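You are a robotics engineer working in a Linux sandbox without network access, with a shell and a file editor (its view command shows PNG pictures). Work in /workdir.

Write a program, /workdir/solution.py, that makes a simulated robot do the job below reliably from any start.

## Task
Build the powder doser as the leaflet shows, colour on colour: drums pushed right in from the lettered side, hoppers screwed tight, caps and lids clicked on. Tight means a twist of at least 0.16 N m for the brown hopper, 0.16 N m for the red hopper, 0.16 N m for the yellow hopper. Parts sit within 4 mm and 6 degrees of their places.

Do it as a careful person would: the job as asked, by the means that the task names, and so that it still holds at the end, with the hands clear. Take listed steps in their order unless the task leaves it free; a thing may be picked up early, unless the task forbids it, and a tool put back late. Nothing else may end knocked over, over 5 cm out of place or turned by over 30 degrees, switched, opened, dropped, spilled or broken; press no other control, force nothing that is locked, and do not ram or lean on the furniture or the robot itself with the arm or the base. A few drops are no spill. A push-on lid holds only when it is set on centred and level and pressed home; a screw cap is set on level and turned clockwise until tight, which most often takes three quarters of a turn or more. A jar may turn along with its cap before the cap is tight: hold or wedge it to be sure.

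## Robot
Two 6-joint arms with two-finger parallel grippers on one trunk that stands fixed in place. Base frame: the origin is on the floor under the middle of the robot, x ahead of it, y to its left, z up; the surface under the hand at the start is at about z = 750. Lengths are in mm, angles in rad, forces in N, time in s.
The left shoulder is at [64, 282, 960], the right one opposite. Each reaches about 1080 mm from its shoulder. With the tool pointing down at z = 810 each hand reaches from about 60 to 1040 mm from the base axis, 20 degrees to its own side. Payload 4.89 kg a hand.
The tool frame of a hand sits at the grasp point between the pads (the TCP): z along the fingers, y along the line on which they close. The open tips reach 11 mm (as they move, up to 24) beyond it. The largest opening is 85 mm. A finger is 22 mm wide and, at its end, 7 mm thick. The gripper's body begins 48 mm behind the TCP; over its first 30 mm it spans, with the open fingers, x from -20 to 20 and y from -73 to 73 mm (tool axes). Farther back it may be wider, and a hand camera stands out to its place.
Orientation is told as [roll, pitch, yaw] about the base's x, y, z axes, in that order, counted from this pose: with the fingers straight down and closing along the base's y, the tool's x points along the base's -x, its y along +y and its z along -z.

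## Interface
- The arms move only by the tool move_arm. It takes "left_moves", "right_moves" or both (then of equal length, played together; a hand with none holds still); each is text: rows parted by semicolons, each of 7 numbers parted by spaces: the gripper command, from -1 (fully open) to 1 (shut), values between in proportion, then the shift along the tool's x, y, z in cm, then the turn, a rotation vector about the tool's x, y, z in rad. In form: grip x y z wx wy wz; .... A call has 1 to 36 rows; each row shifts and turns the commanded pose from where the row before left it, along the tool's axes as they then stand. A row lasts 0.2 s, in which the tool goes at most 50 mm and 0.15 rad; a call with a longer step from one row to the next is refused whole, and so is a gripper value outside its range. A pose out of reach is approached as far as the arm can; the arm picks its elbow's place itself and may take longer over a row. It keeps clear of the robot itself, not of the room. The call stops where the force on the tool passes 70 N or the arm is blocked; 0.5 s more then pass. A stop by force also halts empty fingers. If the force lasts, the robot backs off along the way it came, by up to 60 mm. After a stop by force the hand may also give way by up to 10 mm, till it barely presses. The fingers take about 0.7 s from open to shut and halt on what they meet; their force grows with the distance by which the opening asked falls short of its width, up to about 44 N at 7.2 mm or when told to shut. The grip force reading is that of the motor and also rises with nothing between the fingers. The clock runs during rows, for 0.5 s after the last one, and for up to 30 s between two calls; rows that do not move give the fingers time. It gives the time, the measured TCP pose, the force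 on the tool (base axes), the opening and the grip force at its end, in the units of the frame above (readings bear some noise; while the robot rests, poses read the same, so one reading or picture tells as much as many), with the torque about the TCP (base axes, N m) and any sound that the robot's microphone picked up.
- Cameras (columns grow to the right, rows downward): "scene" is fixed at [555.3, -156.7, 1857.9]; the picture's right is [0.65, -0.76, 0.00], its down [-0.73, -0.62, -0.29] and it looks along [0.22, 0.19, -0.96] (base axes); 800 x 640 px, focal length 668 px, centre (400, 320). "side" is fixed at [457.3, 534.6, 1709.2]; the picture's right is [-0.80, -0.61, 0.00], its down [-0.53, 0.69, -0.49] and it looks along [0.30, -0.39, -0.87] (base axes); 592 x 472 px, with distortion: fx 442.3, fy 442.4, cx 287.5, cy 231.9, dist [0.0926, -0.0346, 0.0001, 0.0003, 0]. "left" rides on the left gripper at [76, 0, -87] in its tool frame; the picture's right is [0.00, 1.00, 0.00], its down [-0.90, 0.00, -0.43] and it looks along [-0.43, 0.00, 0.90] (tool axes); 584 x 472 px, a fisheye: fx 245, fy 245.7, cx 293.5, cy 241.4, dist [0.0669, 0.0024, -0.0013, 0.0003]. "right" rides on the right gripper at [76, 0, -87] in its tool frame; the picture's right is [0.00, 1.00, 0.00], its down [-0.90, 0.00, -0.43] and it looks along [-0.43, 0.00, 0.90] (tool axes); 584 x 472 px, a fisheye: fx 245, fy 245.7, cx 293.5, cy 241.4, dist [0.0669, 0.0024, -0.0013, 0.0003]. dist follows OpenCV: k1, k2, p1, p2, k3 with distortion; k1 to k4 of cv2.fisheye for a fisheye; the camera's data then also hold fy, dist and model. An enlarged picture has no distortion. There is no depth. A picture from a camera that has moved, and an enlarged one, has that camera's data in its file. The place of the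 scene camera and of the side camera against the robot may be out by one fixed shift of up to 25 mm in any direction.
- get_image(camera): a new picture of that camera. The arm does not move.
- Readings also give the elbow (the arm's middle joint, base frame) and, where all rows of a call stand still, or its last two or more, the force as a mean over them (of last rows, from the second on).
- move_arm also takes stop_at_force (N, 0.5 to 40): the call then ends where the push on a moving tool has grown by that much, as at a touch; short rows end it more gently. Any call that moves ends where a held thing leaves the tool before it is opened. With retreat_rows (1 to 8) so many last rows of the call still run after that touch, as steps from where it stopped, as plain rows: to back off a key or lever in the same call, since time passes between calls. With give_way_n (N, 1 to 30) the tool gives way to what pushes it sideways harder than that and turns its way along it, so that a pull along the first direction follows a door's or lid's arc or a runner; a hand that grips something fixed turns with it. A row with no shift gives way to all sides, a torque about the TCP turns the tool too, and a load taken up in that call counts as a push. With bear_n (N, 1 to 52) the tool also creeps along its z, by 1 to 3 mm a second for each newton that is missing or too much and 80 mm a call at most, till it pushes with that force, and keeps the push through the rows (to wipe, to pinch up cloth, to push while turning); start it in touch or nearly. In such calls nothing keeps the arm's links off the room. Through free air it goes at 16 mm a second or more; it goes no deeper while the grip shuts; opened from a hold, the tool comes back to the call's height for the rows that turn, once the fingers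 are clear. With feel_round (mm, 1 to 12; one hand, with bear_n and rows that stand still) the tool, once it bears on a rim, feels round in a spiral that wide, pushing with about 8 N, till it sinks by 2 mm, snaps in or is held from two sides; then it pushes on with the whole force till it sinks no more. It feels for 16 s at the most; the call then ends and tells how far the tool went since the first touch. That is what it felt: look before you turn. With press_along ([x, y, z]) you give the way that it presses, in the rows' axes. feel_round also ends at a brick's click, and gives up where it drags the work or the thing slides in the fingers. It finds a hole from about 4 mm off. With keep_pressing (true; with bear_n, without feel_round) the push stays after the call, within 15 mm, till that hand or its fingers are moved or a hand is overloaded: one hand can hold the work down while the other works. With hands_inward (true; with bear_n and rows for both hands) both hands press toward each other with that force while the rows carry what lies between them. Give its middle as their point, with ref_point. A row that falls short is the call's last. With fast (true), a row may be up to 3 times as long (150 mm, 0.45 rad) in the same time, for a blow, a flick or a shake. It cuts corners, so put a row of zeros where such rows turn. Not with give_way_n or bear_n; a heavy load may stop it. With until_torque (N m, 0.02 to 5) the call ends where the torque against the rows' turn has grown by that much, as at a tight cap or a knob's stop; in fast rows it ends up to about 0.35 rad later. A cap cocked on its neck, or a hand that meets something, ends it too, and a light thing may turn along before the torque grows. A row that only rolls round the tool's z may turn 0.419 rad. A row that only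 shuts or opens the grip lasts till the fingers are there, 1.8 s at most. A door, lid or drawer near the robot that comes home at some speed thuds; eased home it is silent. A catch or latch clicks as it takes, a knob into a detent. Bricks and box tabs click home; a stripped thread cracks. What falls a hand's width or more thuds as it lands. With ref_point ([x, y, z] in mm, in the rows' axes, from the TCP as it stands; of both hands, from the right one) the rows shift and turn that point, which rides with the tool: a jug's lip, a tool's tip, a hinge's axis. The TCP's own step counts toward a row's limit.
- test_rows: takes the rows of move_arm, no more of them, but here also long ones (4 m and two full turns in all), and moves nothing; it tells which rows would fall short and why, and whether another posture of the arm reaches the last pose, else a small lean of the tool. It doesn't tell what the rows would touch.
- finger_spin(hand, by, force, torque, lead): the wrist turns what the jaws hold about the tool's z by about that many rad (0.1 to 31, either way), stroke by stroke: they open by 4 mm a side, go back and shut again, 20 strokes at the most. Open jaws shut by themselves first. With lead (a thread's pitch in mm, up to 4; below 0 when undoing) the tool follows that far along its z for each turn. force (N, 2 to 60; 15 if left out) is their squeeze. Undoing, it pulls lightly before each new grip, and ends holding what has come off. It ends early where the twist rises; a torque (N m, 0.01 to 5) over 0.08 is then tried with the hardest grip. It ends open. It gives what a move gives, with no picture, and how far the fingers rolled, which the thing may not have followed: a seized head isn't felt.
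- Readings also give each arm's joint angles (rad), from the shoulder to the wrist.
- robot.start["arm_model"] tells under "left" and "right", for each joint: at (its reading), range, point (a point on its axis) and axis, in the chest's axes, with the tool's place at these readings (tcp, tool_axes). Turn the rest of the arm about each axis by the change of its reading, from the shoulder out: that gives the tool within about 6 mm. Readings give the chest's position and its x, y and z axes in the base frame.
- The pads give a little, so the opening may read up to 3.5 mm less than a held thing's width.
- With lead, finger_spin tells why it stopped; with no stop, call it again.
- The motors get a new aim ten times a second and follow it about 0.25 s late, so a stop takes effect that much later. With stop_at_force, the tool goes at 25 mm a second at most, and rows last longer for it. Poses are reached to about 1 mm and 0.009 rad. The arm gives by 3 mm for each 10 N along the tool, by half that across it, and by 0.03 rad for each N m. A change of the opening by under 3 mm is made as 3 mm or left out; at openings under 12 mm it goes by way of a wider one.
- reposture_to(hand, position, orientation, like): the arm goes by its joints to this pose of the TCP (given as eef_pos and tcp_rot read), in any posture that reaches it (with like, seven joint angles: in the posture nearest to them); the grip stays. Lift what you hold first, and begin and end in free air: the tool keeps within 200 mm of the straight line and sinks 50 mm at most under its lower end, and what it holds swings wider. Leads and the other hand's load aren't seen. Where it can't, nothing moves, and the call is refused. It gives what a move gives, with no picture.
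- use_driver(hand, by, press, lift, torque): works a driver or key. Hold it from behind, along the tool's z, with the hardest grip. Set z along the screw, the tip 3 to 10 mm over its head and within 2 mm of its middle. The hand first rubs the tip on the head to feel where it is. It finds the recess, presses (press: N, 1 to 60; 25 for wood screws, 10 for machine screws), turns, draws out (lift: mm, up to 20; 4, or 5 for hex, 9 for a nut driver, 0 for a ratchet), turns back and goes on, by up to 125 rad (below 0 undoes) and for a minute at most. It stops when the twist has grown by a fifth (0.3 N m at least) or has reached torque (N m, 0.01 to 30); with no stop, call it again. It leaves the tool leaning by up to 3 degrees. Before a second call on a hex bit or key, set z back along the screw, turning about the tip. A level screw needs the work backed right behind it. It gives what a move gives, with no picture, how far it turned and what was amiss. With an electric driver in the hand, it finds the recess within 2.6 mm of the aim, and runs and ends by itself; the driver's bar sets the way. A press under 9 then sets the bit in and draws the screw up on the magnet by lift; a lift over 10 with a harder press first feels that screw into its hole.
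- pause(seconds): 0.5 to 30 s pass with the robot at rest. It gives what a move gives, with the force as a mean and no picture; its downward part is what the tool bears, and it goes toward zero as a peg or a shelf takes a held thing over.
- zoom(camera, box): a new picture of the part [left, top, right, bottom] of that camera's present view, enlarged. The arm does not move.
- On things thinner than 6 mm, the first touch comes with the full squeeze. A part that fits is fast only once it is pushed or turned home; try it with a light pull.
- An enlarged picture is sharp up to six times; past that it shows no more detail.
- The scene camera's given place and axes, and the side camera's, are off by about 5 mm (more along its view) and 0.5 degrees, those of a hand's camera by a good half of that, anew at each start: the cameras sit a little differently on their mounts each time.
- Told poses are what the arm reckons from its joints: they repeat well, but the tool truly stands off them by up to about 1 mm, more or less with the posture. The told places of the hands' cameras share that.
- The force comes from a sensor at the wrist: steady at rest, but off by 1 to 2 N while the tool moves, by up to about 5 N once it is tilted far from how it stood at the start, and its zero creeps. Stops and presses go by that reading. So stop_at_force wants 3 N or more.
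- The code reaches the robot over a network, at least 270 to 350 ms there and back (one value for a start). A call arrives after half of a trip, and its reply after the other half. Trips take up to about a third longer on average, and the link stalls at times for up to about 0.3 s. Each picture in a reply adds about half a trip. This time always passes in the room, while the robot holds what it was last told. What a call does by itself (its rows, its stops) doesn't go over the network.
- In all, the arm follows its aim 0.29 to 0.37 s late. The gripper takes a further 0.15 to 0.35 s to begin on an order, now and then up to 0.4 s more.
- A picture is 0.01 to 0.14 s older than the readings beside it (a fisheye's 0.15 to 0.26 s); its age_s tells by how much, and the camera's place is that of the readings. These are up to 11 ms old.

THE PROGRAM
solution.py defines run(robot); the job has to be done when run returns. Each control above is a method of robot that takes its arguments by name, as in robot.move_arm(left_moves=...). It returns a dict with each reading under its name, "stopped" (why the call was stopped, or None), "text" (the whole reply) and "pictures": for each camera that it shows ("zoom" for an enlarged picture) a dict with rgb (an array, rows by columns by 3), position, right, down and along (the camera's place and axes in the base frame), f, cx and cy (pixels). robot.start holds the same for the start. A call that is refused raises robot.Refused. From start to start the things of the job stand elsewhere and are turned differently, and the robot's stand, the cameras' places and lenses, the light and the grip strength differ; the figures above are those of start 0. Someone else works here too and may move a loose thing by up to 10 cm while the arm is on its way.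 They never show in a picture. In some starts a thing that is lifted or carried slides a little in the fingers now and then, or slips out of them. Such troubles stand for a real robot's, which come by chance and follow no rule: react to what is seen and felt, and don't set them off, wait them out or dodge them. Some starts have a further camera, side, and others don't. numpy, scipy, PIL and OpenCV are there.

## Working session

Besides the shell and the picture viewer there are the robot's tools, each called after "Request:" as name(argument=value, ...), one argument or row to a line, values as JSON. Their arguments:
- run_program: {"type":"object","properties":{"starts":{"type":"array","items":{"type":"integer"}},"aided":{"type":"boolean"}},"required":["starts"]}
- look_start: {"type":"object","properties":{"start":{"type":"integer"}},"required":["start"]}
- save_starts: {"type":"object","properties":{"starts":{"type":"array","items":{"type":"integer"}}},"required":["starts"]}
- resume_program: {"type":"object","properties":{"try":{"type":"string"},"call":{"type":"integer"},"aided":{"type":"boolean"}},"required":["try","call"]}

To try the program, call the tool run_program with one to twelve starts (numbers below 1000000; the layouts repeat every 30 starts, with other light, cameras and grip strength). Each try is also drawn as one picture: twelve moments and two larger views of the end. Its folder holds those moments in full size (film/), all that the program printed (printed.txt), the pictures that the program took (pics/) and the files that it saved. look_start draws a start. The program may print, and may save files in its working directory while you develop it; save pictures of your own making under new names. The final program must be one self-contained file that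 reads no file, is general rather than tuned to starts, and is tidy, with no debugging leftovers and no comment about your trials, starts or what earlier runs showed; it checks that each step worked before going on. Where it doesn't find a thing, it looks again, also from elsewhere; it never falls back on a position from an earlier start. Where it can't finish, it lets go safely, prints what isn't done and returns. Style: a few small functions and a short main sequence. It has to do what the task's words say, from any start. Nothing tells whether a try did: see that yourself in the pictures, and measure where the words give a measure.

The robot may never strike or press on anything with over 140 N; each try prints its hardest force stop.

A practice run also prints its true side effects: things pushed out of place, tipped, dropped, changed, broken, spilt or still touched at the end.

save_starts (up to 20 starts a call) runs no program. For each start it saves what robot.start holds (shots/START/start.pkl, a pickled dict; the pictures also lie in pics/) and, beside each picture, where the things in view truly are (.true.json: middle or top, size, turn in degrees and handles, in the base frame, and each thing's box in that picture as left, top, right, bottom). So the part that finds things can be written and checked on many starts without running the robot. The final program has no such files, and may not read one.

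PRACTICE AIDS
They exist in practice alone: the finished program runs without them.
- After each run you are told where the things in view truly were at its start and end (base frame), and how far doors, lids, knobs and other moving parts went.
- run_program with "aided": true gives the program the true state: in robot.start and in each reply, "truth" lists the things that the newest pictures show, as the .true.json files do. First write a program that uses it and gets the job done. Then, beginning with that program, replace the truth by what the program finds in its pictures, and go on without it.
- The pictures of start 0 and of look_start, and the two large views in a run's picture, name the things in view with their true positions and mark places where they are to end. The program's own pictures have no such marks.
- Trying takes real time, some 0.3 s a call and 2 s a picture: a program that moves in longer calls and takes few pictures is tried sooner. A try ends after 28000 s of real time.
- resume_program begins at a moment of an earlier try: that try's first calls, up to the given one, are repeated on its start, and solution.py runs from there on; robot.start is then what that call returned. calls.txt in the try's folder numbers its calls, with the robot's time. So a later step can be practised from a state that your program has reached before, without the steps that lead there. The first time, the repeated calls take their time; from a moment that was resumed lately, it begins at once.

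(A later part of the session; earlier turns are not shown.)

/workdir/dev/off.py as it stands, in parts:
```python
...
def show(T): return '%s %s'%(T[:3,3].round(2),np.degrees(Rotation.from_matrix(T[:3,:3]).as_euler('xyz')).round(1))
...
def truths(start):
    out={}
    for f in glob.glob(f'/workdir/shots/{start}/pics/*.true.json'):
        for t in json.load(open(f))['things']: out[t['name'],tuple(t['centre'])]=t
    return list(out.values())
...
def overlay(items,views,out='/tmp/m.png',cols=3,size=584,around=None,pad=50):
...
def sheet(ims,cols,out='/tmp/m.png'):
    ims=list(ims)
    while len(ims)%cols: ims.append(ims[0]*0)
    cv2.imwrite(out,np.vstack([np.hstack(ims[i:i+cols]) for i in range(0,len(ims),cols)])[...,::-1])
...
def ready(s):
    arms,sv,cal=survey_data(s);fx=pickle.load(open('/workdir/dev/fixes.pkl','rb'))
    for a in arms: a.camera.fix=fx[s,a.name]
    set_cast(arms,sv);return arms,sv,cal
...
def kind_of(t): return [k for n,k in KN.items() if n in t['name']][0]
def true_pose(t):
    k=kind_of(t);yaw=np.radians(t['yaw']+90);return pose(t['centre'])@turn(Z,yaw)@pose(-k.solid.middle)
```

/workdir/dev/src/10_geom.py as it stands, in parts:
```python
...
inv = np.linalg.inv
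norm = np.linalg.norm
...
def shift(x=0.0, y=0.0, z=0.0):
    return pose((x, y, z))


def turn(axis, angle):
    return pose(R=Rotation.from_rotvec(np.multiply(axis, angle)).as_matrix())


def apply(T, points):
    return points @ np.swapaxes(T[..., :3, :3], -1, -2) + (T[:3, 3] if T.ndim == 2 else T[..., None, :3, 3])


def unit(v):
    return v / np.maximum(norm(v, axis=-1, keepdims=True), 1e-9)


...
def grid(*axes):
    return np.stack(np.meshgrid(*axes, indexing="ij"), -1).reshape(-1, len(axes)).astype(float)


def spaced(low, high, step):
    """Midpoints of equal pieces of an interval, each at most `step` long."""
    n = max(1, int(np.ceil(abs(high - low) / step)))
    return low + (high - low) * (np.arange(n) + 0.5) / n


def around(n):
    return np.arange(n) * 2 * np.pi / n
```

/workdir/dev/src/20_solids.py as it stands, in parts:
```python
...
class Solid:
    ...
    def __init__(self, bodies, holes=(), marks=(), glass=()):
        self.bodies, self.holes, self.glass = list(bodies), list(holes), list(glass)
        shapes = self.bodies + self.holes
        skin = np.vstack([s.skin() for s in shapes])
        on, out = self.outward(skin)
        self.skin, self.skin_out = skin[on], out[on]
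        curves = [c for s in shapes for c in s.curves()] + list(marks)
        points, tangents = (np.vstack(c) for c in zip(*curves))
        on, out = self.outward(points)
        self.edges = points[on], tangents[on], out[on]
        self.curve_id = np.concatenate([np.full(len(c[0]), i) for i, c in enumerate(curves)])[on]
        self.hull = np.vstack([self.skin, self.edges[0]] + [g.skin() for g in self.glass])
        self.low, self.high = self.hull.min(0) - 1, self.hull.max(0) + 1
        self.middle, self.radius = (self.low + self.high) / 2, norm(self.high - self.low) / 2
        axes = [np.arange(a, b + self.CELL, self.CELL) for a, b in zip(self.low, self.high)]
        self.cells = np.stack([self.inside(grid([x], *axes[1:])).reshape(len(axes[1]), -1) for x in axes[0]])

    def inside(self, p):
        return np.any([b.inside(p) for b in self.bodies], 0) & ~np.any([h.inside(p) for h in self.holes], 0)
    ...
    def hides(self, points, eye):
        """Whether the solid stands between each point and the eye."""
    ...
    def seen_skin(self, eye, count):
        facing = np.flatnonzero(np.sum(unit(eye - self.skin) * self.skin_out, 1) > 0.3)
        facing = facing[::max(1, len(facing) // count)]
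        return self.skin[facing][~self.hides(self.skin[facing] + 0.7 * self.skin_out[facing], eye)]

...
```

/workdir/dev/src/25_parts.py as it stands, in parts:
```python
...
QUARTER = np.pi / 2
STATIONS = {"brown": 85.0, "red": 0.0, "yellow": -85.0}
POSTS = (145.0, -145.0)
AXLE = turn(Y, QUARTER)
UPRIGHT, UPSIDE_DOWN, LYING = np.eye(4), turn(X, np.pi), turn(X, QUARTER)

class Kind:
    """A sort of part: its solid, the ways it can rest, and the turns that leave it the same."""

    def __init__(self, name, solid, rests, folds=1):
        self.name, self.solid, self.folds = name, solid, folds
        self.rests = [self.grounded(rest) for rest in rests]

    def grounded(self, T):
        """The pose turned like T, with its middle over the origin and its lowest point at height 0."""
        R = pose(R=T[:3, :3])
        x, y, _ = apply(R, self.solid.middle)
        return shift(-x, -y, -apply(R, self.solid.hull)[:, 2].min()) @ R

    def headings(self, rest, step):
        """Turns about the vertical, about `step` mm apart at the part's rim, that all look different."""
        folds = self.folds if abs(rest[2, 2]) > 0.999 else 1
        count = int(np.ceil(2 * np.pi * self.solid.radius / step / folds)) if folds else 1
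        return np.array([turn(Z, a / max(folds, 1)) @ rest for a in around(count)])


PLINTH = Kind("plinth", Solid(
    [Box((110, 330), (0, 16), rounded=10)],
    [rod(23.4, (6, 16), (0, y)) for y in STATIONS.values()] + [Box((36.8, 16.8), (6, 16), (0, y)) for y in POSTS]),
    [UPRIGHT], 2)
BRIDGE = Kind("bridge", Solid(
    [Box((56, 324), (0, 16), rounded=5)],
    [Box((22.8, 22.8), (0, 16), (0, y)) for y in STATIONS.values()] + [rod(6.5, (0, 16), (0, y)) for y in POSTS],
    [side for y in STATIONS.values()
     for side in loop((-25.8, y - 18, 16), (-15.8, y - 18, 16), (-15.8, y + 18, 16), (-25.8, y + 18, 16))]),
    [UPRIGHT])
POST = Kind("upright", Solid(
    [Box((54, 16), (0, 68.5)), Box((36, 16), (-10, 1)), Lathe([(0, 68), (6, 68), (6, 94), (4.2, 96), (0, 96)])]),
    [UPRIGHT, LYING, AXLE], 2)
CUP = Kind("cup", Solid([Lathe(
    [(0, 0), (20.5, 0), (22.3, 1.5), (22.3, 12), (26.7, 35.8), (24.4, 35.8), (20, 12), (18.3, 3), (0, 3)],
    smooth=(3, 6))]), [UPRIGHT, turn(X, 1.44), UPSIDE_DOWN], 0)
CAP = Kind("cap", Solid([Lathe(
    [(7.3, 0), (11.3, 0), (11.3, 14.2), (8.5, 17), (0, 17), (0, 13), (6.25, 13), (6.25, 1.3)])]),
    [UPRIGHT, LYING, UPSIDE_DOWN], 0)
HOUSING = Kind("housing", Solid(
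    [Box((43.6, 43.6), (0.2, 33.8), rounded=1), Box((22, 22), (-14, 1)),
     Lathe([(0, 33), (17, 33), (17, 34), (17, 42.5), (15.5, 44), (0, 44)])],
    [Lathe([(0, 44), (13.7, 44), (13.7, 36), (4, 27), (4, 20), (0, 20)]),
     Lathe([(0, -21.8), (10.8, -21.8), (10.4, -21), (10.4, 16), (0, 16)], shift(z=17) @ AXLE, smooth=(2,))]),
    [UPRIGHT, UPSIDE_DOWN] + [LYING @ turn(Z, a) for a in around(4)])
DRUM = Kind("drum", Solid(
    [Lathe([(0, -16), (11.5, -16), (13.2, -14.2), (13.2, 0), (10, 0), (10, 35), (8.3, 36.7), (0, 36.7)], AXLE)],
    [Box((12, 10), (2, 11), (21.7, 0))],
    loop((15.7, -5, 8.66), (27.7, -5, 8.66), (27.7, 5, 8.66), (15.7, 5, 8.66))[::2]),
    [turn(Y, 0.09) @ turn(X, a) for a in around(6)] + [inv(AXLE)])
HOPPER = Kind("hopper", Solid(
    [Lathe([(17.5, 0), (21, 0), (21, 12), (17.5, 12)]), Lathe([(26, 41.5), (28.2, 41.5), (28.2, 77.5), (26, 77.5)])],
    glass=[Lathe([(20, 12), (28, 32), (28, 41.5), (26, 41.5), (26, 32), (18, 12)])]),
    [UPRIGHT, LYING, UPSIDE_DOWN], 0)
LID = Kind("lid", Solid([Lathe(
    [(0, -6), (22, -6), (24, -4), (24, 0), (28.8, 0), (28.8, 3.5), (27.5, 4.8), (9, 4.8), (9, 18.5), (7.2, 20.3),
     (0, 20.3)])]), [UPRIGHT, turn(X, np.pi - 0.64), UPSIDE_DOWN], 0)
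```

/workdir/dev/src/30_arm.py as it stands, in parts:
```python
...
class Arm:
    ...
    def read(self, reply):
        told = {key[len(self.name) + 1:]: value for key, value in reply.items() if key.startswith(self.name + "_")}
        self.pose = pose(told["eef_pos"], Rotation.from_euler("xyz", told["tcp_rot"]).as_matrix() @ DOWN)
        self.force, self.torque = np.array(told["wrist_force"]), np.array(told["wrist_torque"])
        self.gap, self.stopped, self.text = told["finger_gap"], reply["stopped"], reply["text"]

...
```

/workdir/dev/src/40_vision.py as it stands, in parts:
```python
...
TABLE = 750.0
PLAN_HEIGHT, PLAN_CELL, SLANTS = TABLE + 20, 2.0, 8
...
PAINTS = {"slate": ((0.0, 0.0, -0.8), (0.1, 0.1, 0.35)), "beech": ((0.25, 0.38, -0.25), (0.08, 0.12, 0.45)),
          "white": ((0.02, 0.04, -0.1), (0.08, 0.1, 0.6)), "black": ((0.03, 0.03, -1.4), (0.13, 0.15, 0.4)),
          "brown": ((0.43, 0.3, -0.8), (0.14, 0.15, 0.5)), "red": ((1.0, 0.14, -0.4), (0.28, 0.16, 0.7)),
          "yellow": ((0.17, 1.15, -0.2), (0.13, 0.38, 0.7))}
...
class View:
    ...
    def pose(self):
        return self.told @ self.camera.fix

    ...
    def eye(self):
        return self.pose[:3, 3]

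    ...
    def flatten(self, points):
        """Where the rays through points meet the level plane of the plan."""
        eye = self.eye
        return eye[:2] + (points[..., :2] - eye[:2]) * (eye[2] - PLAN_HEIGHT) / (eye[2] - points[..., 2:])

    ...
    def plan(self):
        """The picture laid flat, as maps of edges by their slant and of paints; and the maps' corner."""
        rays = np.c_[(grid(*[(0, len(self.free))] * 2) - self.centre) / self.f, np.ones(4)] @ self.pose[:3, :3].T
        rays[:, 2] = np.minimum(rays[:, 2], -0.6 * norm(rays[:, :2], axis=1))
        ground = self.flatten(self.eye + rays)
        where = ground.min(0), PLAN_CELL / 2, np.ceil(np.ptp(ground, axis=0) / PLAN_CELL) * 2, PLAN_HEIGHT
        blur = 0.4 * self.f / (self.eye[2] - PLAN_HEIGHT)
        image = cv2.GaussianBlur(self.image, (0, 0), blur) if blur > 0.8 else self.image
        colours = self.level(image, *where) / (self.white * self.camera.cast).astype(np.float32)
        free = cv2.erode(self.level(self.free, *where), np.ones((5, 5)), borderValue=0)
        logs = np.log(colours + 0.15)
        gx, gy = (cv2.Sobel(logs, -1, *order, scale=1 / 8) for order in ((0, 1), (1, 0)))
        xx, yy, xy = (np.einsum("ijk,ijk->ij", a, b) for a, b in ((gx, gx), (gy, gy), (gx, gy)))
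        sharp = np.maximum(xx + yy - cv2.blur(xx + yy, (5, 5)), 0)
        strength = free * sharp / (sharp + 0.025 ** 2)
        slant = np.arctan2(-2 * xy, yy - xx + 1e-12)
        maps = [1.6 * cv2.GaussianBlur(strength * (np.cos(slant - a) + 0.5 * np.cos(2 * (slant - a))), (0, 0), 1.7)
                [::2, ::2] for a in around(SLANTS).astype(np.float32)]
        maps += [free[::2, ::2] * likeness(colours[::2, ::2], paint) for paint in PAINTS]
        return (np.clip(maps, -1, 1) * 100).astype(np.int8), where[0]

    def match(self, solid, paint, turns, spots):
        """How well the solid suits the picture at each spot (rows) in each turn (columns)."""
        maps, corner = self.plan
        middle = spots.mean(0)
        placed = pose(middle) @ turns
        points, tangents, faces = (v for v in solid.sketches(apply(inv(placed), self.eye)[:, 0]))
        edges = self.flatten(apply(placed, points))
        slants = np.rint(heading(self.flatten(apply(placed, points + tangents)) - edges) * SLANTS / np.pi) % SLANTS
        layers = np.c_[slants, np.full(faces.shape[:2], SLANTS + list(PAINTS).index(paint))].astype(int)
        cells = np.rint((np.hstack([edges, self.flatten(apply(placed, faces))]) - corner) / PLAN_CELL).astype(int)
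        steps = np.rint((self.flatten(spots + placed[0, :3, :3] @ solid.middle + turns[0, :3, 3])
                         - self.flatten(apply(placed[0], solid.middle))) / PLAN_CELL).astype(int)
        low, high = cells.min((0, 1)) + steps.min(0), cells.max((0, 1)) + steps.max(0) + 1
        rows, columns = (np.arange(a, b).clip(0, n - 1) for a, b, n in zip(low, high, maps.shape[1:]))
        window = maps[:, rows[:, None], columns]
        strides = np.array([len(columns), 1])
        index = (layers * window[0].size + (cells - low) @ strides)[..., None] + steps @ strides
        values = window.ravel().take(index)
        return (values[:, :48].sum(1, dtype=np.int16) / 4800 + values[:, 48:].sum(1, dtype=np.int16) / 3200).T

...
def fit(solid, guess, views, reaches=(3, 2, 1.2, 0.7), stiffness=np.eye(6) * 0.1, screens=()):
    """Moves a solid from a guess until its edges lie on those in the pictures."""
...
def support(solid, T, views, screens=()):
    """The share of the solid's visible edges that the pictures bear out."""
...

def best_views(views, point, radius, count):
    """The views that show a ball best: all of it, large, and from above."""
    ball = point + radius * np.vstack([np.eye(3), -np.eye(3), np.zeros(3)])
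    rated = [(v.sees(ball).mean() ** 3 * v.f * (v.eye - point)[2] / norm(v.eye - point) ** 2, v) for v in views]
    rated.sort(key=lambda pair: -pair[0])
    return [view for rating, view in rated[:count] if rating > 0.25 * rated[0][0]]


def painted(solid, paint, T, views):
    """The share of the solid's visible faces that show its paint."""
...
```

View /tmp/m.png

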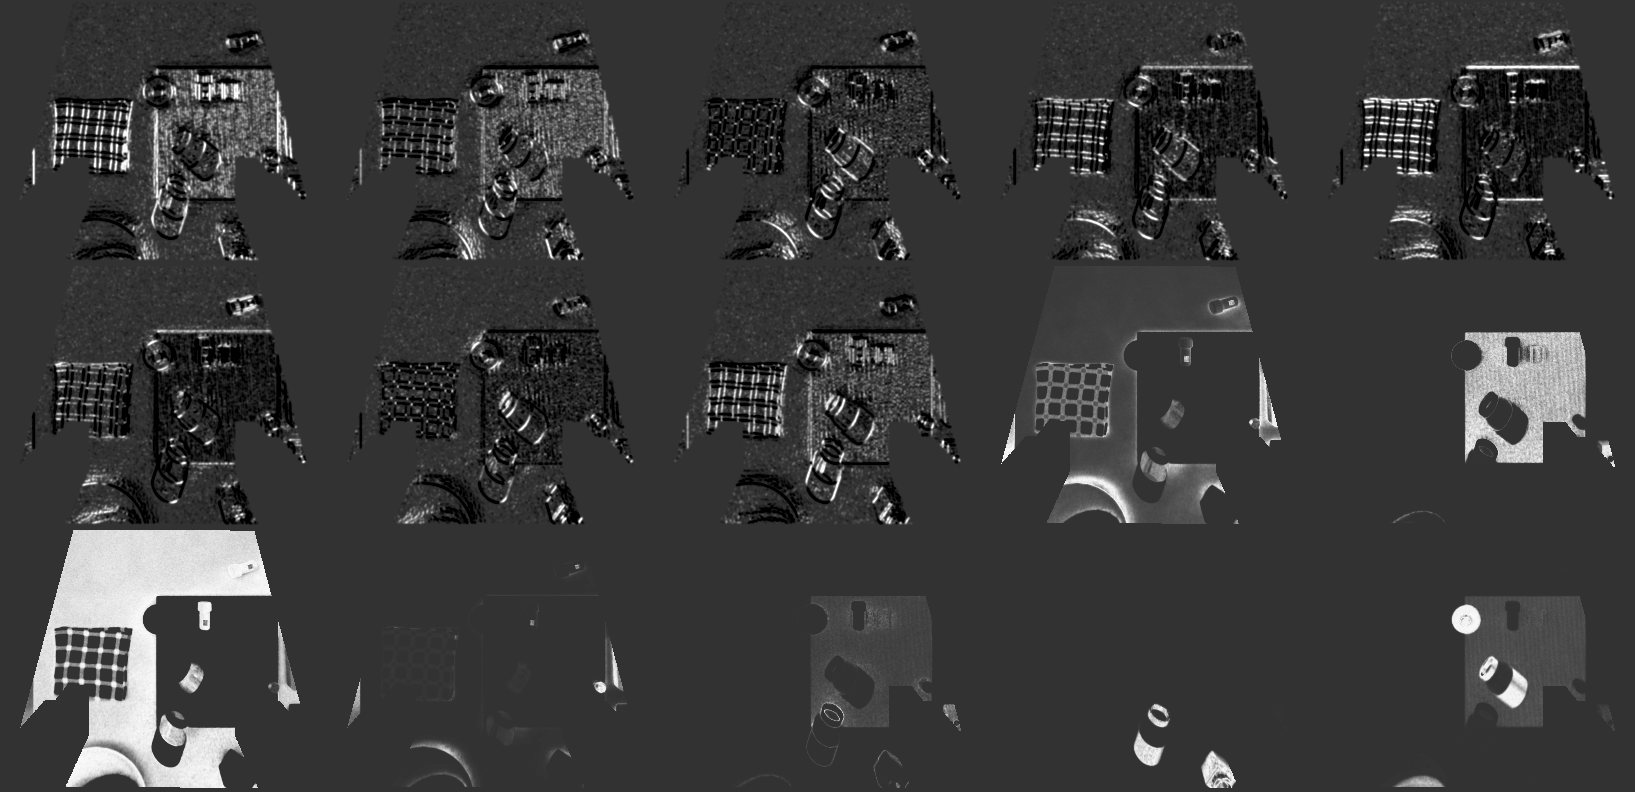

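```bash
cd /workdir; python3 - <<'EOF'
p='dev/src/40_vision.py';s=open(p).read()
s=s.replace('''    def match(self, solid''','''    def hints(self, paint, point, radius):
        """Whether there is some of a paint, and something with edges, round a point."""
        maps, corner = self.plan
        (i, j), (k, l) = ((self.flatten(point) - corner + [[-radius], [radius]]) / PLAN_CELL).clip(0).astype(int)
        window = maps[:, i:k, j:l]
        return min(np.sum(window[SLANTS + list(PAINTS).index(paint)] > 50), np.sum(window[:SLANTS] > 35) / 3) > 20

    def match(self, solid''')
s+='''TILTS = np.array([np.eye(4)] + [turn([np.cos(a), np.sin(a), 0], 0.28) for a in around(8)])


def best_match(solid, paint, turns, spots, views):
    scores = np.mean([view.match(solid, paint, turns, spots) for view in views], 0)
    spot, k = np.unravel_index(scores.argmax(), scores.shape)
    return scores[spot, k], pose(spots[spot]) @ turns[k]


def rate(solid, paint, T, views):
    return support(solid, T, views) * np.sqrt(painted(solid, paint, T, views))


def sharpen(kind, paint, guess, views):
    """The best pose near a rough one, trying tilts and the part's other ways up; with its rating."""
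    solid, middle = kind.solid, apply(guess, kind.solid.middle)
    views = best_views(views, middle, min(solid.radius, 60), 5)
    spots = middle + grid(*[range(-6, 7, 2)] * 2, range(-9, 10, 3))
    centred = pose(-middle) @ guess
    swing = [turn(Z, k * 4 / solid.radius) for k in (-1, 0, 1)]
    starts = [best_match(solid, paint, np.array([s @ tilt @ centred for s in swing]), spots, views)
              for tilt in (TILTS if solid.radius < 70 else TILTS[:1])]
    starts.sort(key=lambda start: -start[0])
    fits = [fit(solid, T, views) for _, T in starts[:2]]
    return max(((rate(solid, paint, T, views), T) for T in fits), key=lambda pair: pair[0])


def sightings(kind, paint, views, low, high, count):
    """Rated poses at which the views show such a part within a rectangle of the table, best first."""
    solid = kind.solid
    turns = np.vstack([kind.headings(rest, 8) for rest in kind.rests])
    tile = grid(*[spaced(-24, 24, 4)] * 2, (0, 12))
    rough = []
    for middle in grid(spaced(low[0], high[0], 48), spaced(low[1], high[1], 48), [PLAN_HEIGHT]):
        near = best_views(views, middle, min(solid.radius, 60), 4)
        if near and np.mean([view.hints(paint, middle, 20 + solid.radius / 2) for view in near]) >= 0.5:
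            rough.append(best_match(solid, paint, turns, tile + [*middle[:2], TABLE], near))
    rough.sort(key=lambda pair: -pair[0])
    found = []
    for score, T in rough:
        if len(found) < count and all(norm(apply(T, solid.middle) - apply(U, solid.middle)) > 20 for _, U, _ in found):
            found.append((*sharpen(kind, paint, T, views), score))
    return sorted(found, key=lambda pair: -pair[0])


'''
open(p,'w').write(s)
EOF
cat > /tmp/a.py <<'EOF'
exec(open('/workdir/dev/off.py').read())
WANT=[(PLINTH,'slate',1),(BRIDGE,'beech',1),(POST,'beech',2),(CUP,'white',3),(DRUM,'white',3),(CAP,'black',2)]+[(k,c,1) for k in (HOUSING,HOPPER,LID) for c in STATIONS]
for s in map(int,sys.argv[1:]):
    arms,sv,cal=ready(s);tr=truths(s);res=[]
    for k,c,n in WANT:
        t=time.time();f=sightings(k,c,sv,(450,-620),(1150,650),n+2);txt=''
        for r,T,sc in f:
            m=apply(T,k.solid.middle);e=[norm(m-x['centre']) for x in tr if kind_of(x) is k and (c not in STATIONS or c in x['name'])]
            txt+=' | %.2f/%.2f e%s'%(r,sc,'%.0f'%min(e) if e else '?')
        res+=[(k.name,c,T) for r,T,sc in f[:n]]
        print(s,'%-8s%-7s%4.1fs'%(k.name,c,time.time()-t),txt)
    pickle.dump(res,open(f'/tmp/found{s}.pkl','wb'))
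EOF
OMP_NUM_THREADS=1 python3 /tmp/a.py 12 > /tmp/o1 2>&1 & OMP_NUM_THREADS=1 python3 /tmp/a.py 0 > /tmp/o2 2>&1; wait; cat /tmp/o1 /tmp/o2
```

```text
12 plinth  slate   7.1s  | 0.60/0.95 e1 | 0.38/0.69 e85 | 0.37/0.65 e85
12 bridge  beech   7.2s  | 0.64/0.85 e1 | 0.41/0.77 e19 | 0.35/0.73 e36
12 upright beech   4.3s  | 0.56/0.76 e2 | 0.51/0.91 e2 | 0.33/0.64 e79 | 0.31/0.68 e110
12 cup     white   3.2s  | 0.53/0.83 e2 | 0.47/0.81 e2 | 0.47/0.93 e1 | 0.33/0.83 e248 | 0.20/0.76 e401
12 drum    white   9.9s  | 0.63/0.82 e1 | 0.58/0.82 e2 | 0.30/0.68 e374 | 0.22/0.66 e340 | 0.19/0.66 e263
12 cap     black   1.1s  | 0.48/0.81 e1 | 0.48/0.70 e2 | 0.19/0.60 e166 | 0.16/0.65 e254
12 housing brown   2.6s  | 0.29/0.76 e5 | 0.21/0.56 e191 | 0.19/0.49 e328
12 housing red     2.5s  | 0.37/0.78 e1 | 0.17/0.61 e627 | 0.15/0.50 e626
12 housing yellow  2.9s  | 0.40/0.89 e1 | 0.19/0.63 e272 | 0.15/0.62 e272
12 hopper  brown   1.7s  | 0.40/0.55 e3 | 0.19/0.42 e23 | 0.13/0.38 e388
12 hopper  red     1.8s  | 0.15/0.50 e? | 0.14/0.40 e? | 0.14/0.44 e?
12 hopper  yellow  1.8s  | 0.40/0.67 e? | 0.25/0.49 e? | 0.17/0.55 e?
12 lid     brown   1.3s  | 0.45/0.94 e? | 0.21/0.51 e? | 0.13/0.60 e?
12 lid     red     1.3s  | 0.50/0.94 e? | 0.23/0.55 e? | 0.12/0.46 e?
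12 lid     yellow  1.4s  | 0.51/1.13 e? | 0.24/0.61 e? | 0.15/0.50 e?
0 plinth  slate   7.1s  | 0.51/0.90 e1 | 0.33/0.66 e85 | 0.31/0.68 e85
0 bridge  beech   6.8s  | 0.47/0.85 e2 | 0.39/0.77 e85 | 0.29/0.74 e23
0 upright beech   4.3s  | 0.57/0.88 e2 | 0.54/0.86 e2 | 0.29/0.69 e113 | 0.29/0.67 e137
0 cup     white   3.0s  | 0.49/1.05 e2 | 0.49/0.79 e286 | 0.49/0.78 e337 | 0.48/1.08 e1 | 0.28/0.78 e191
0 drum    white   9.4s  | 0.66/0.80 e2 | 0.58/0.72 e1 | 0.57/0.70 e2 | 0.25/0.68 e338 | 0.21/0.67 e404
0 cap     black   1.1s  | 0.52/0.92 e1 | 0.39/0.70 e153 | 0.35/0.68 e266 | 0.12/0.67 e223
0 housing brown   2.7s  | 0.33/0.73 e1 | 0.23/0.65 e499 | 0.16/0.61 e369
0 housing red     2.4s  | 0.36/0.73 e2 | 0.16/0.58 e529 | 0.10/0.42 e40
0 housing yellow  2.8s  | 0.43/0.88 e2 | 0.19/0.63 e93 | 0.14/0.62 e88
0 hopper  brown   1.9s  | 0.34/0.52 e2 | 0.17/0.47 e338 | 0.14/0.54 e851
0 hopper  red     1.7s  | 0.21/0.58 e? | 0.11/0.43 e? | 0.11/0.40 e?
0 hopper  yellow  1.7s  | 0.36/0.55 e? | 0.19/0.46 e? | 0.16/0.54 e?
0 lid     brown   1.3s  | 0.48/0.98 e? | 0.17/0.56 e? | 0.11/0.66 e?
0 lid     red     1.2s  | 0.49/0.98 e? | 0.20/0.59 e? | 0.15/0.42 e?
0 lid     yellow  1.4s  | 0.57/1.13 e? | 0.24/0.58 e? | 0.15/0.54 e?
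```

```bash
cd /workdir; cat > /tmp/b.py <<'EOF'
exec(open('/workdir/dev/off.py').read())
ims=[]
for s,p,k,c in ((0,(1005,339,774),CUP,'white'),(0,(1018,406,758),CAP,'black'),(12,(613,-213,762),DRUM,'white'),(12,None,HOPPER,'red'),(0,None,HOPPER,'red')):
    arms,sv,cal=ready(s)
    if p is None:
        T=[T for n,cc,T in pickle.load(open(f'/tmp/found{s}.pkl','rb')) if n==k.name and cc==c][0];p=apply(T,k.solid.middle)
    else:
        t=[t for t in truths(s) if norm(np.array(t['centre'])-p)<2][0];T=true_pose(t);print(t['tilt'])
    p=np.array(p,float);vs=best_views(sv,p,k.solid.radius,5);r,T=sharpen(k,c,T,sv);print(r,show(T),[sv.index(v) for v in vs],[v.hints(c,p,20+k.solid.radius/2) for v in vs])
    o=overlay([(k.solid,T)],vs,None,size=300,around=p,pad=70);ims+=o+[o[0]*0]*(5-len(o))
sheet(ims,5)
EOF
python3 /tmp/b.py
```

```text
19
0.5120658126685718 [998.32 338.52 757.13] [  7.8 -16.3 152.5] [14, 13, 9, 10, 15] [np.True_, np.True_, np.True_, np.True_, np.True_]
0
0.5175227448460639 [1017.39  404.93  749.99] [   2.    -0.9 -129.6] [14, 15, 13, 9, 8] [np.True_, np.True_, np.True_, np.True_, np.True_]
5
0.5835920894189042 [ 614.43 -223.09  763.53] [ -0.1   4.6 106.6] [21, 18, 20, 22, 19] [np.True_, np.True_, np.True_, np.True_, np.True_]
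0.1710508819387789 [794.31 369.96 815.69] [164.8 -16.4  -4.4] [9, 10, 6, 1, 8] [np.True_, np.True_, np.True_, np.True_, np.True_]
0.2110920462696746 [ 953.02 -355.41  758.5 ] [-0.2 -0.7 -8.2] [30, 29, 25, 26, 22] [np.True_, np.True_, np.True_, np.True_, np.True_]
```

View /tmp/m.png

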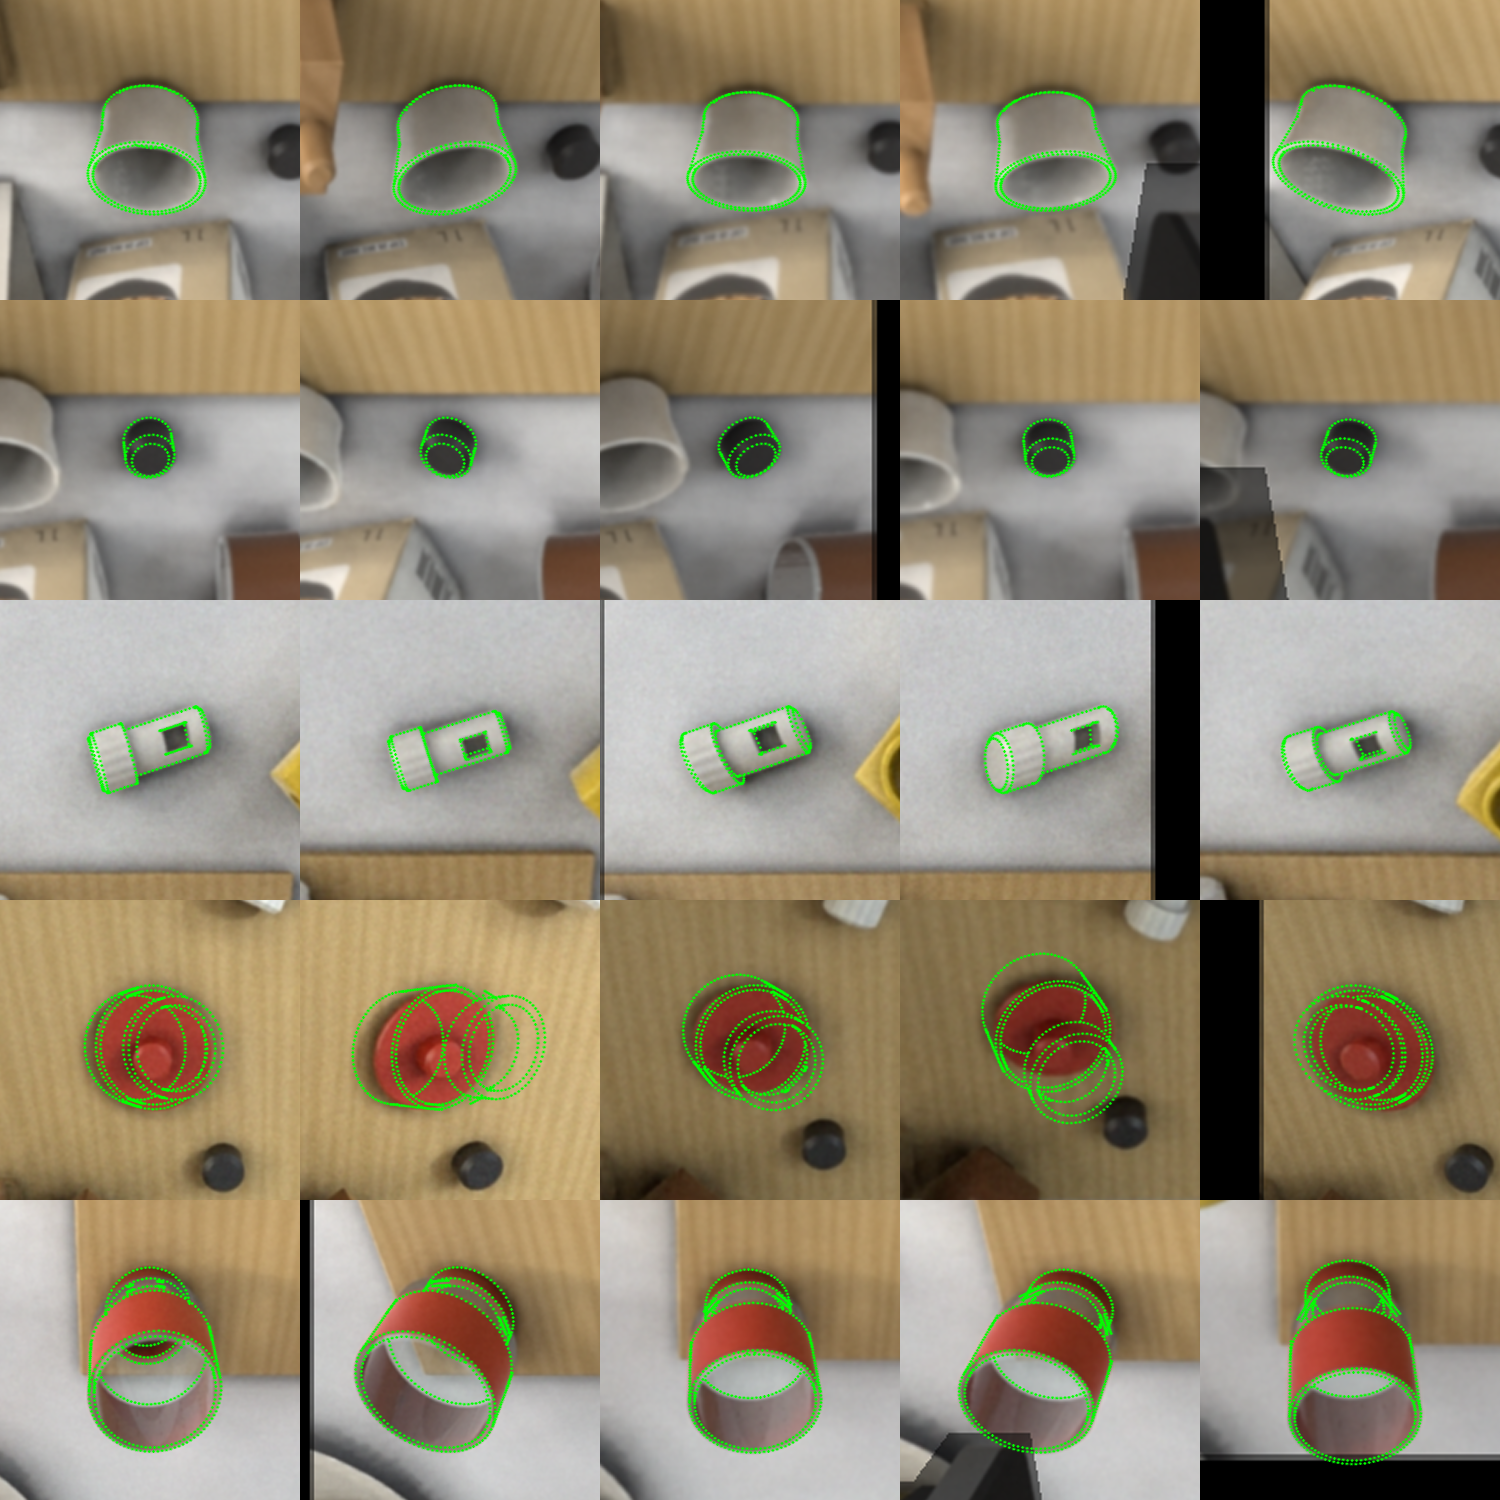

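```bash
cd /workdir; python3 - <<'EOF'
p='dev/src/20_solids.py';s=open(p).read()
s=s.replace('''for x in axes[0]])
''','''for x in axes[0]])
        self.outer = ~self.hides(self.skin + 0.7 * self.skin_out, self.skin + 99 * self.skin_out)
''')
s=s.replace("facing = np.flatnonzero(np.sum(unit(eye - self.skin) * self.skin_out, 1) > 0.3)","facing = np.flatnonzero(self.outer & (np.sum(unit(eye - self.skin) * self.skin_out, 1) > 0.15))")
open(p,'w').write(s)
p='dev/src/25_parts.py';s=open(p).read()
a=s.index('class Kind');b=s.index('PLINTH = ')
s=s[:a]+'''class Kind:
    """A sort of part.

    rests: the ways it can lie.  twins: turns about its middle that hardly change its looks.
    sector: how far it can turn about its own z before it looks alike (0 for a round part).
    """

    def __init__(self, name, solid, rests, sector, twins=(UPRIGHT,)):
        self.name, self.solid, self.rests, self.sector = name, solid, rests, sector
        self.twins = [pose(solid.middle) @ twin @ pose(-solid.middle) for twin in twins]

    def grounded(self, T):
        """The pose turned like T, with its middle over the origin and its lowest point at height 0."""
        R = pose(R=T[:3, :3])
        x, y, _ = apply(R, self.solid.middle)
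        return shift(-x, -y, -apply(R, self.solid.hull)[:, 2].min()) @ R

    @cached_property
    def turns(self):
        """Its rests, at headings that lie some 7 mm apart at its rim."""
        found = []
        for rest in self.rests:
            sector = self.sector if abs(rest[2, 2]) > 0.999 else 2 * np.pi
            found += [turn(Z, a) @ self.grounded(rest) for a in spaced(-sector / 2, sector / 2, 7 / self.solid.radius)]
        return np.array(found)


'''+s[b:]
s=s.replace("for y in POSTS]),\n    [UPRIGHT], 2)","for y in POSTS]),\n    [UPRIGHT], QUARTER)")
s=s.replace("16))]),\n    [UPRIGHT])","16))]),\n    [UPRIGHT], QUARTER)")
s=s.replace("[UPRIGHT, LYING, AXLE], 2)","[UPRIGHT, LYING, AXLE], np.pi)")
s=s.replace("(6.25, 1.3)])]),\n    [UPRIGHT, LYING, UPSIDE_DOWN], 0)","(6.25, 1.3)])]),\n    [UPRIGHT, LYING, UPSIDE_DOWN], 0, [UPRIGHT, UPSIDE_DOWN])")
s=s.replace("[UPRIGHT, UPSIDE_DOWN] + [LYING @ turn(Z, a) for a in around(4)])","[UPRIGHT, LYING, UPSIDE_DOWN], QUARTER, [turn(Z, a) for a in around(4)])")
s=s.replace("[turn(Y, 0.09) @ turn(X, a) for a in around(6)] + [inv(AXLE)])","[turn(Y, 0.09), inv(AXLE)], 2 * np.pi, [turn(X, a) for a in around(18)])")
open(p,'w').write(s)
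p='dev/src/40_vision.py';s=open(p).read()
a=s.index('TILTS = ')
s=s[:a]+'''TILTS = np.array([np.eye(4)] + [turn([np.cos(a), np.sin(a), 0], 0.28) for a in around(8)])


def best_match(solid, paint, turns, spots, views):
    edges, faces = np.mean([view.match(solid, paint, turns, spots) for view in views], 0)
    scores = (edges + 0.03) * (faces + 0.1)
    spot, k = np.unravel_index(scores.argmax(), scores.shape)
    return scores[spot, k], pose(spots[spot]) @ turns[k]


def rate(solid, paint, T, views):
    return support(solid, T, views) * np.sqrt(painted(solid, paint, T, views))


def rematch(solid, paint, guess, views):
    """The best match near a rough pose, which may be tilted."""
    middle = apply(guess, solid.middle)
    spots = middle + grid(*[range(-6, 7, 2)] * 2, range(-9, 10, 3))
    turns = [turn(Z, k * 3.5 / solid.radius) @ tilt @ pose(-middle) @ guess
             for k in (-1, 0, 1) for tilt in (TILTS if solid.radius < 70 else TILTS[:1])]
    return best_match(solid, paint, np.array(turns), spots, views)


def leading(solid, rated, count):
    """The best of some rated poses that lie apart."""
    kept = []
    for rating, T in sorted(rated, key=lambda pair: -pair[0]):
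        if len(kept) < count and all(norm(apply(T - U, solid.middle)) > 12 for _, U in kept):
            kept.append((rating, T))
    return kept


def sightings(kind, paint, views, low, high, count):
    """Rated poses at which the views show such a part within a rectangle of the table, best first."""
    solid = kind.solid
    tile = grid(*[spaced(-24, 24, 4)] * 2, (-20, -9))
    rough = []
    for middle in grid(spaced(low[0], high[0], 48), spaced(low[1], high[1], 48), [PLAN_HEIGHT]):
        near = best_views(views, middle, solid, 4)
        if near and np.mean([view.hints(paint, middle, 20 + solid.radius / 2) for view in near]) >= 0.5:
            rough.append(best_match(solid, paint, kind.turns, tile + middle, near))
    finer = [rematch(solid, paint, T, best_views(views, apply(T, solid.middle), solid, 4))
             for _, T in leading(solid, rough, 4 * count)]
    found = []
    for _, T in leading(solid, finer, count):
        near = best_views(views, apply(T, solid.middle), solid, 5)
        T = fit(solid, T, near)
        found.append((rate(solid, paint, T, near), T))
    if DEBUG: DEBUG[:]=[leading(solid, rough, 99),leading(solid, finer, 99)]
    return leading(solid, found, count)


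DEBUG=[1]
'''
s=s.replace('''def best_views(views, point, radius, count):
    """The views that show a ball best: all of it, large, and from above."""
    ball = point + radius *''','''def best_views(views, point, solid, count):
    """The views that would best show a solid at a point: all of it, large, and from above."""
    ball = point + min(0.7 * solid.radius, 60) *''')
s=s.replace('''        return (values[:, :48].sum(1, dtype=np.int16) / 4800 + values[:, 48:].sum(1, dtype=np.int16) / 3200).T''','''        return values[:, :48].sum(1, dtype=np.int16).T / 4800, values[:, 48:].sum(1, dtype=np.int16).T / 1600''')
s=s.replace("1.6 * cv2.GaussianBlur(strength * (np.cos(slant - a) + 0.5 * np.cos(2 * (slant - a))), (0, 0), 1.7)","2 * cv2.GaussianBlur(strength * (np.cos(slant - a) + 0.3 * np.cos(2 * (slant - a))), (0, 0), 2.0)")
s=s.replace("return (np.clip(maps, -1, 1) * 100)","return (np.clip(maps, -0.3, 1) * 100)") if 0 else s
open(p,'w').write(s)
EOF
cat > /tmp/a.py <<'EOF'
exec(open('/workdir/dev/off.py').read())
WANT=[(PLINTH,'slate',1),(BRIDGE,'beech',1),(POST,'beech',2),(CUP,'white',3),(DRUM,'white',3),(CAP,'black',2)]+[(k,c,1) for k in (HOUSING,HOPPER,LID) for c in STATIONS]
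for s in map(int,sys.argv[1:]):
    arms,sv,cal=ready(s);tr=truths(s);res=[];t0=time.time();line=''
    for k,c,n in WANT:
        t=time.time();f=sightings(k,c,sv,(450,-620),(1150,650),n+2);txt=''
        mine=[x['centre'] for x in tr if kind_of(x) is k and (c not in STATIONS or c in x['name'])]
        def rank(L,p): return ([i for i,(r,T) in enumerate(L) if norm(apply(T,k.solid.middle)-p)<14]+[-1])[0]
        for r,T in f:
            m=apply(T,k.solid.middle);e=[norm(m-x) for x in mine]
            txt+=' %.0f%s'%(r*100,('*' if min(e)<4 else '~' if min(e)<14 else '') if e else '?')
        res+=[(k.name,c,n,f)]
        line+=' | %s%s%s %s'%(k.name[:4],c[0] if c in STATIONS else '',txt,','.join('%d/%d'%(rank(DEBUG[0],p),rank(DEBUG[1],p)) for p in mine))
    print(s,'%.0fs'%(time.time()-t0),line)
    pickle.dump(res,open(f'/tmp/found{s}.pkl','wb'))
EOF
export OMP_NUM_THREADS=1 OPENBLAS_NUM_THREADS=1; python3 /tmp/a.py 12 1 2 4 8 > /tmp/o1 2>&1 & python3 /tmp/a.py 0 9 13 14 19 > /tmp/o2 2>&1; wait; cat /tmp/o1 /tmp/o2
```

```text
12 29s  | plin 62* 38 38 0/0 | brid 63* 43 33 0/0 | upri 52* 29 27 23 1/0,-1/8 | cup 54* 50* 32~ 27 26 1/2,2/1,0/0 | drum 61* 59* 53* 30 22 1/2,4/1,2/0 | cap 46* 44* 32 29 0/0,1/1 | housb 36* 16 14 0/0 | housr 34* 15 13 0/0 | housy 29* 13 12 0/0 | hoppb 38* 24 11 1/0 | hoppr 17? 15? 15?  | hoppy 44? 26? 12?  | lidb 45? 18? 15?  | lidr 49? 23? 21?  | lidy 51? 22? 18? 
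1 26s  | plin 62* 39 36 0/0 | brid 61* 46 41 0/0 | upri 65* 61* 30 19 1/1,0/0 | cup 59* 55* 51* 35 26 2/2,1/1,0/0 | drum 63* 35* 29 24 17 3/0,7/2,16/7 | cap 50* 35 34~ 32 0/0,1/1 | housb 25* 15 14 0/0 | housr 28~ 14 11 0/0 | housy 31~ 18 16 0/0 | hoppb 34* 18 7 6/0 | hoppr 20? 15? 10?  | hoppy 38? 16? 16?  | lidb 52? 21? 21?  | lidr 53? 20? 19?  | lidy 60? 22? 19? 
2 25s  | plin 67* 40 0/0 | brid 63* 45 42 0/0 | upri 52* 40* 37 19 0/0,1/1 | cup 54* 54* 52 45* 24 1/1,2/2,0/0 | drum 61* 53* 8 8 7 45/-1,2/0,18/1 | cap 46* 45* 31 30 1/1,0/0 | housb 26~ 18 0/0 | housr 22~ 21 0/0 | housy 39* 15 0/0 | hoppb 34* 11 2/0 | hoppr 35? 15? 13?  | hoppy 40? 26? 12?  | lidb 50? 19? 18?  | lidr 52? 24? 21?  | lidy 51? 19? 14? 
4 24s  | plin 63* 40 36 0/0 | brid 58* 46 37 0/0 | upri 56* 54* 36 23 0/0,1/1 | cup 62* 60* 53 51 50* 0/0,3/2,1/1 | drum 69* 9 9 9 7 44/-1,15/0,41/-1 | cap 62* 49* 34 32 1/1,0/0 | housb 23~ 20 19 0/0 | housr 46* 19 14 0/0 | housy 30* 20 14 0/0 | hoppb 43* 17 9 7/1 | hoppr 37? 24? 12?  | hoppy 45? 28? 14?  | lidb 53? 18? 18?  | lidr 53? 23? 20?  | lidy 56? 23? 19? 
8 27s  | plin 66* 42 19 0/0 | brid 63* 43 40 0/0 | upri 55* 51* 24 21 0/0,1/1 | cup 56* 56* 56* 41 40 0/0,2/1,1/2 | drum 63* 60* 33 27 25 1/7,0/1,9/0 | cap 51* 49* 30 30 1/0,0/1 | housb 24* 17 15 0/0 | housr 24~ 18 16 0/0 | housy 50* 20 20 0/0 | hoppb 37* 24 13 0/0 | hoppr 35? 13? 11?  | hoppy 40? 21? 18?  | lidb 24? 16? 13?  | lidr 51? 21? 16?  | lidy 54? 26? 16? 
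0 29s  | plin 52* 31 31 0/0 | brid 46* 38 21 0/0 | upri 53* 52* 25 17 0/0,1/1 | cup 51* 51* 49 48 47 0/0,28/-1,1/1 | drum 7 7 7 7 7 34/-1,26/-1,39/-1 | cap 50* 44* 35 34 0/0,3/3 | housb 18~ 17 14 0/0 | housr 31~ 16 5 0/0 | housy 29~ 19 14 0/0 | hoppb 34* 18 11 1/0 | hoppr 27? 15? 11?  | hoppy 38? 16? 16?  | lidb 48? 15? 13?  | lidr 48? 19? 17?  | lidy 56? 20? 18? 
9 28s  | plin 64* 39 37 0/0 | brid 54* 40 30 0/0 | upri 49* 30 29 20 -1/-1,0/0 | cup 60* 57* 53* 38 26 1/1,0/0,2/2 | drum 61* 27 25 19 17 2/0,77/-1,66/-1 | cap 55* 37* 29 23 0/0,2/1 | housb 27~ 21 19 0/0 | housr 22~ 19 14~ 0/0 | housy 24~ 11 11 0/0 | hoppb 40* 22 16 1/0 | hoppr 22? 16? 15?  | hoppy 37? 23? 11?  | lidb 54? 23? 21?  | lidr 51? 21? 21?  | lidy 50? 24? 18? 
13 26s  | plin 64* 38 36 0/0 | brid 58* 39 33 0/0 | upri 54* 50* 30 19 0/0,1/1 | cup 57* 52* 52* 28 25 0/2,1/0,2/1 | drum 64* 56* 29 28 27 3/0,10/5,5/1 | cap 50* 34* 29 27 0/0,4/3 | housb 25~ 16 14 0/0 | housr 42* 13 9 0/0 | housy 27~ 11 7 0/0 | hoppb 39* 16 12 1/0 | hoppr 22? 14? 8?  | hoppy 28? 10? 9?  | lidb 49? 16?  | lidr 51? 18? 16?  | lidy 18? 14? 14? 
14 25s  | plin 64* 38 37 0/0 | brid 62* 43 41 0/0 | upri 54* 52* 27 26 1/1,0/0 | cup 56* 53* 51* 33 27 1/1,2/2,0/0 | drum 63* 30 24 20 20 1/0,38/-1,-1/-1 | cap 49* 43* 32 29 0/0,1/2 | housb 24~ 15 14 0/0 | housr 25~ 17 15 0/0 | housy 41* 20 11 0/0 | hoppb 41* 12 10 1/0 | hoppr 33? 15? 12?  | hoppy 42? 15? 12?  | lidb 25? 19? 17?  | lidr 53? 19?  | lidy 53? 22? 20? 
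19 24s  | plin 60* 38 36 0/0 | brid 57* 41 34 0/0 | upri 49* 32* 29 29 1/0,0/1 | cup 55* 50 48* 47 46* 0/1,1/0,2/2 | drum 62* 60* 8 7 7 33/-1,0/1,2/0 | cap 48* 47* 31 28 0/0,1/1 | housb 33* 18 16 0/0 | housr 21~ 16 11 0/0 | housy 47* 21 18~ 0/0 | hoppb 34* 19 14 1/0 | hoppr 19? 16? 14?  | hoppy 36? 20? 13?  | lidb 47? 18? 14?  | lidr 49? 20? 18?  | lidy 56? 20? 20? 
```

```bash
cd /workdir; cat > dev/cands.py <<'EOF'
exec(open('/workdir/dev/off.py').read())
KINDS={k.name:k for k in (PLINTH,BRIDGE,POST,CUP,CAP,HOUSING,DRUM,HOPPER,LID)}
ims=[];last=None
for a in sys.argv[1:]:
    s,n,c,idx=a.split(':');s=int(s)
    if s!=last: arms,sv,cal=ready(s);last=s
    k=KINDS[n];f=[f for nn,cc,_,f in pickle.load(open(f'/tmp/found{s}.pkl','rb')) if nn==n and cc.startswith(c)][0]
    for i in map(int,idx):
        r,T=f[i];p=apply(T,k.solid.middle);vs=best_views(sv,p,k.solid,2)
        o=overlay([(k.solid,T)],(vs*2)[:2],None,size=240,around=p,pad=min(k.solid.radius*1.4,90))
        cv2.putText(o[0],'%s %d %.0f z%.0f'%(a,i,r*100,apply(T,k.solid.hull)[:,2].min()),(2,12),0,.4,(255,0,255));ims+=o
sheet(ims,8)
EOF
python3 dev/cands.py 0:drum::01 0:cup::234 0:housing:b:0 0:housing:r:0 0:housing:y:0 0:cap::23 9:drum::12 9:hopper:r:0 9:housing:y:0 12:hopper:r:0 12:cup::2 8:lid:b:0 13:lid:y:0 14:lid:b:0 19:hopper:r:0 19:upright::1 1:hopper:r:0 1:cap::12
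```

```text
(no output)
```

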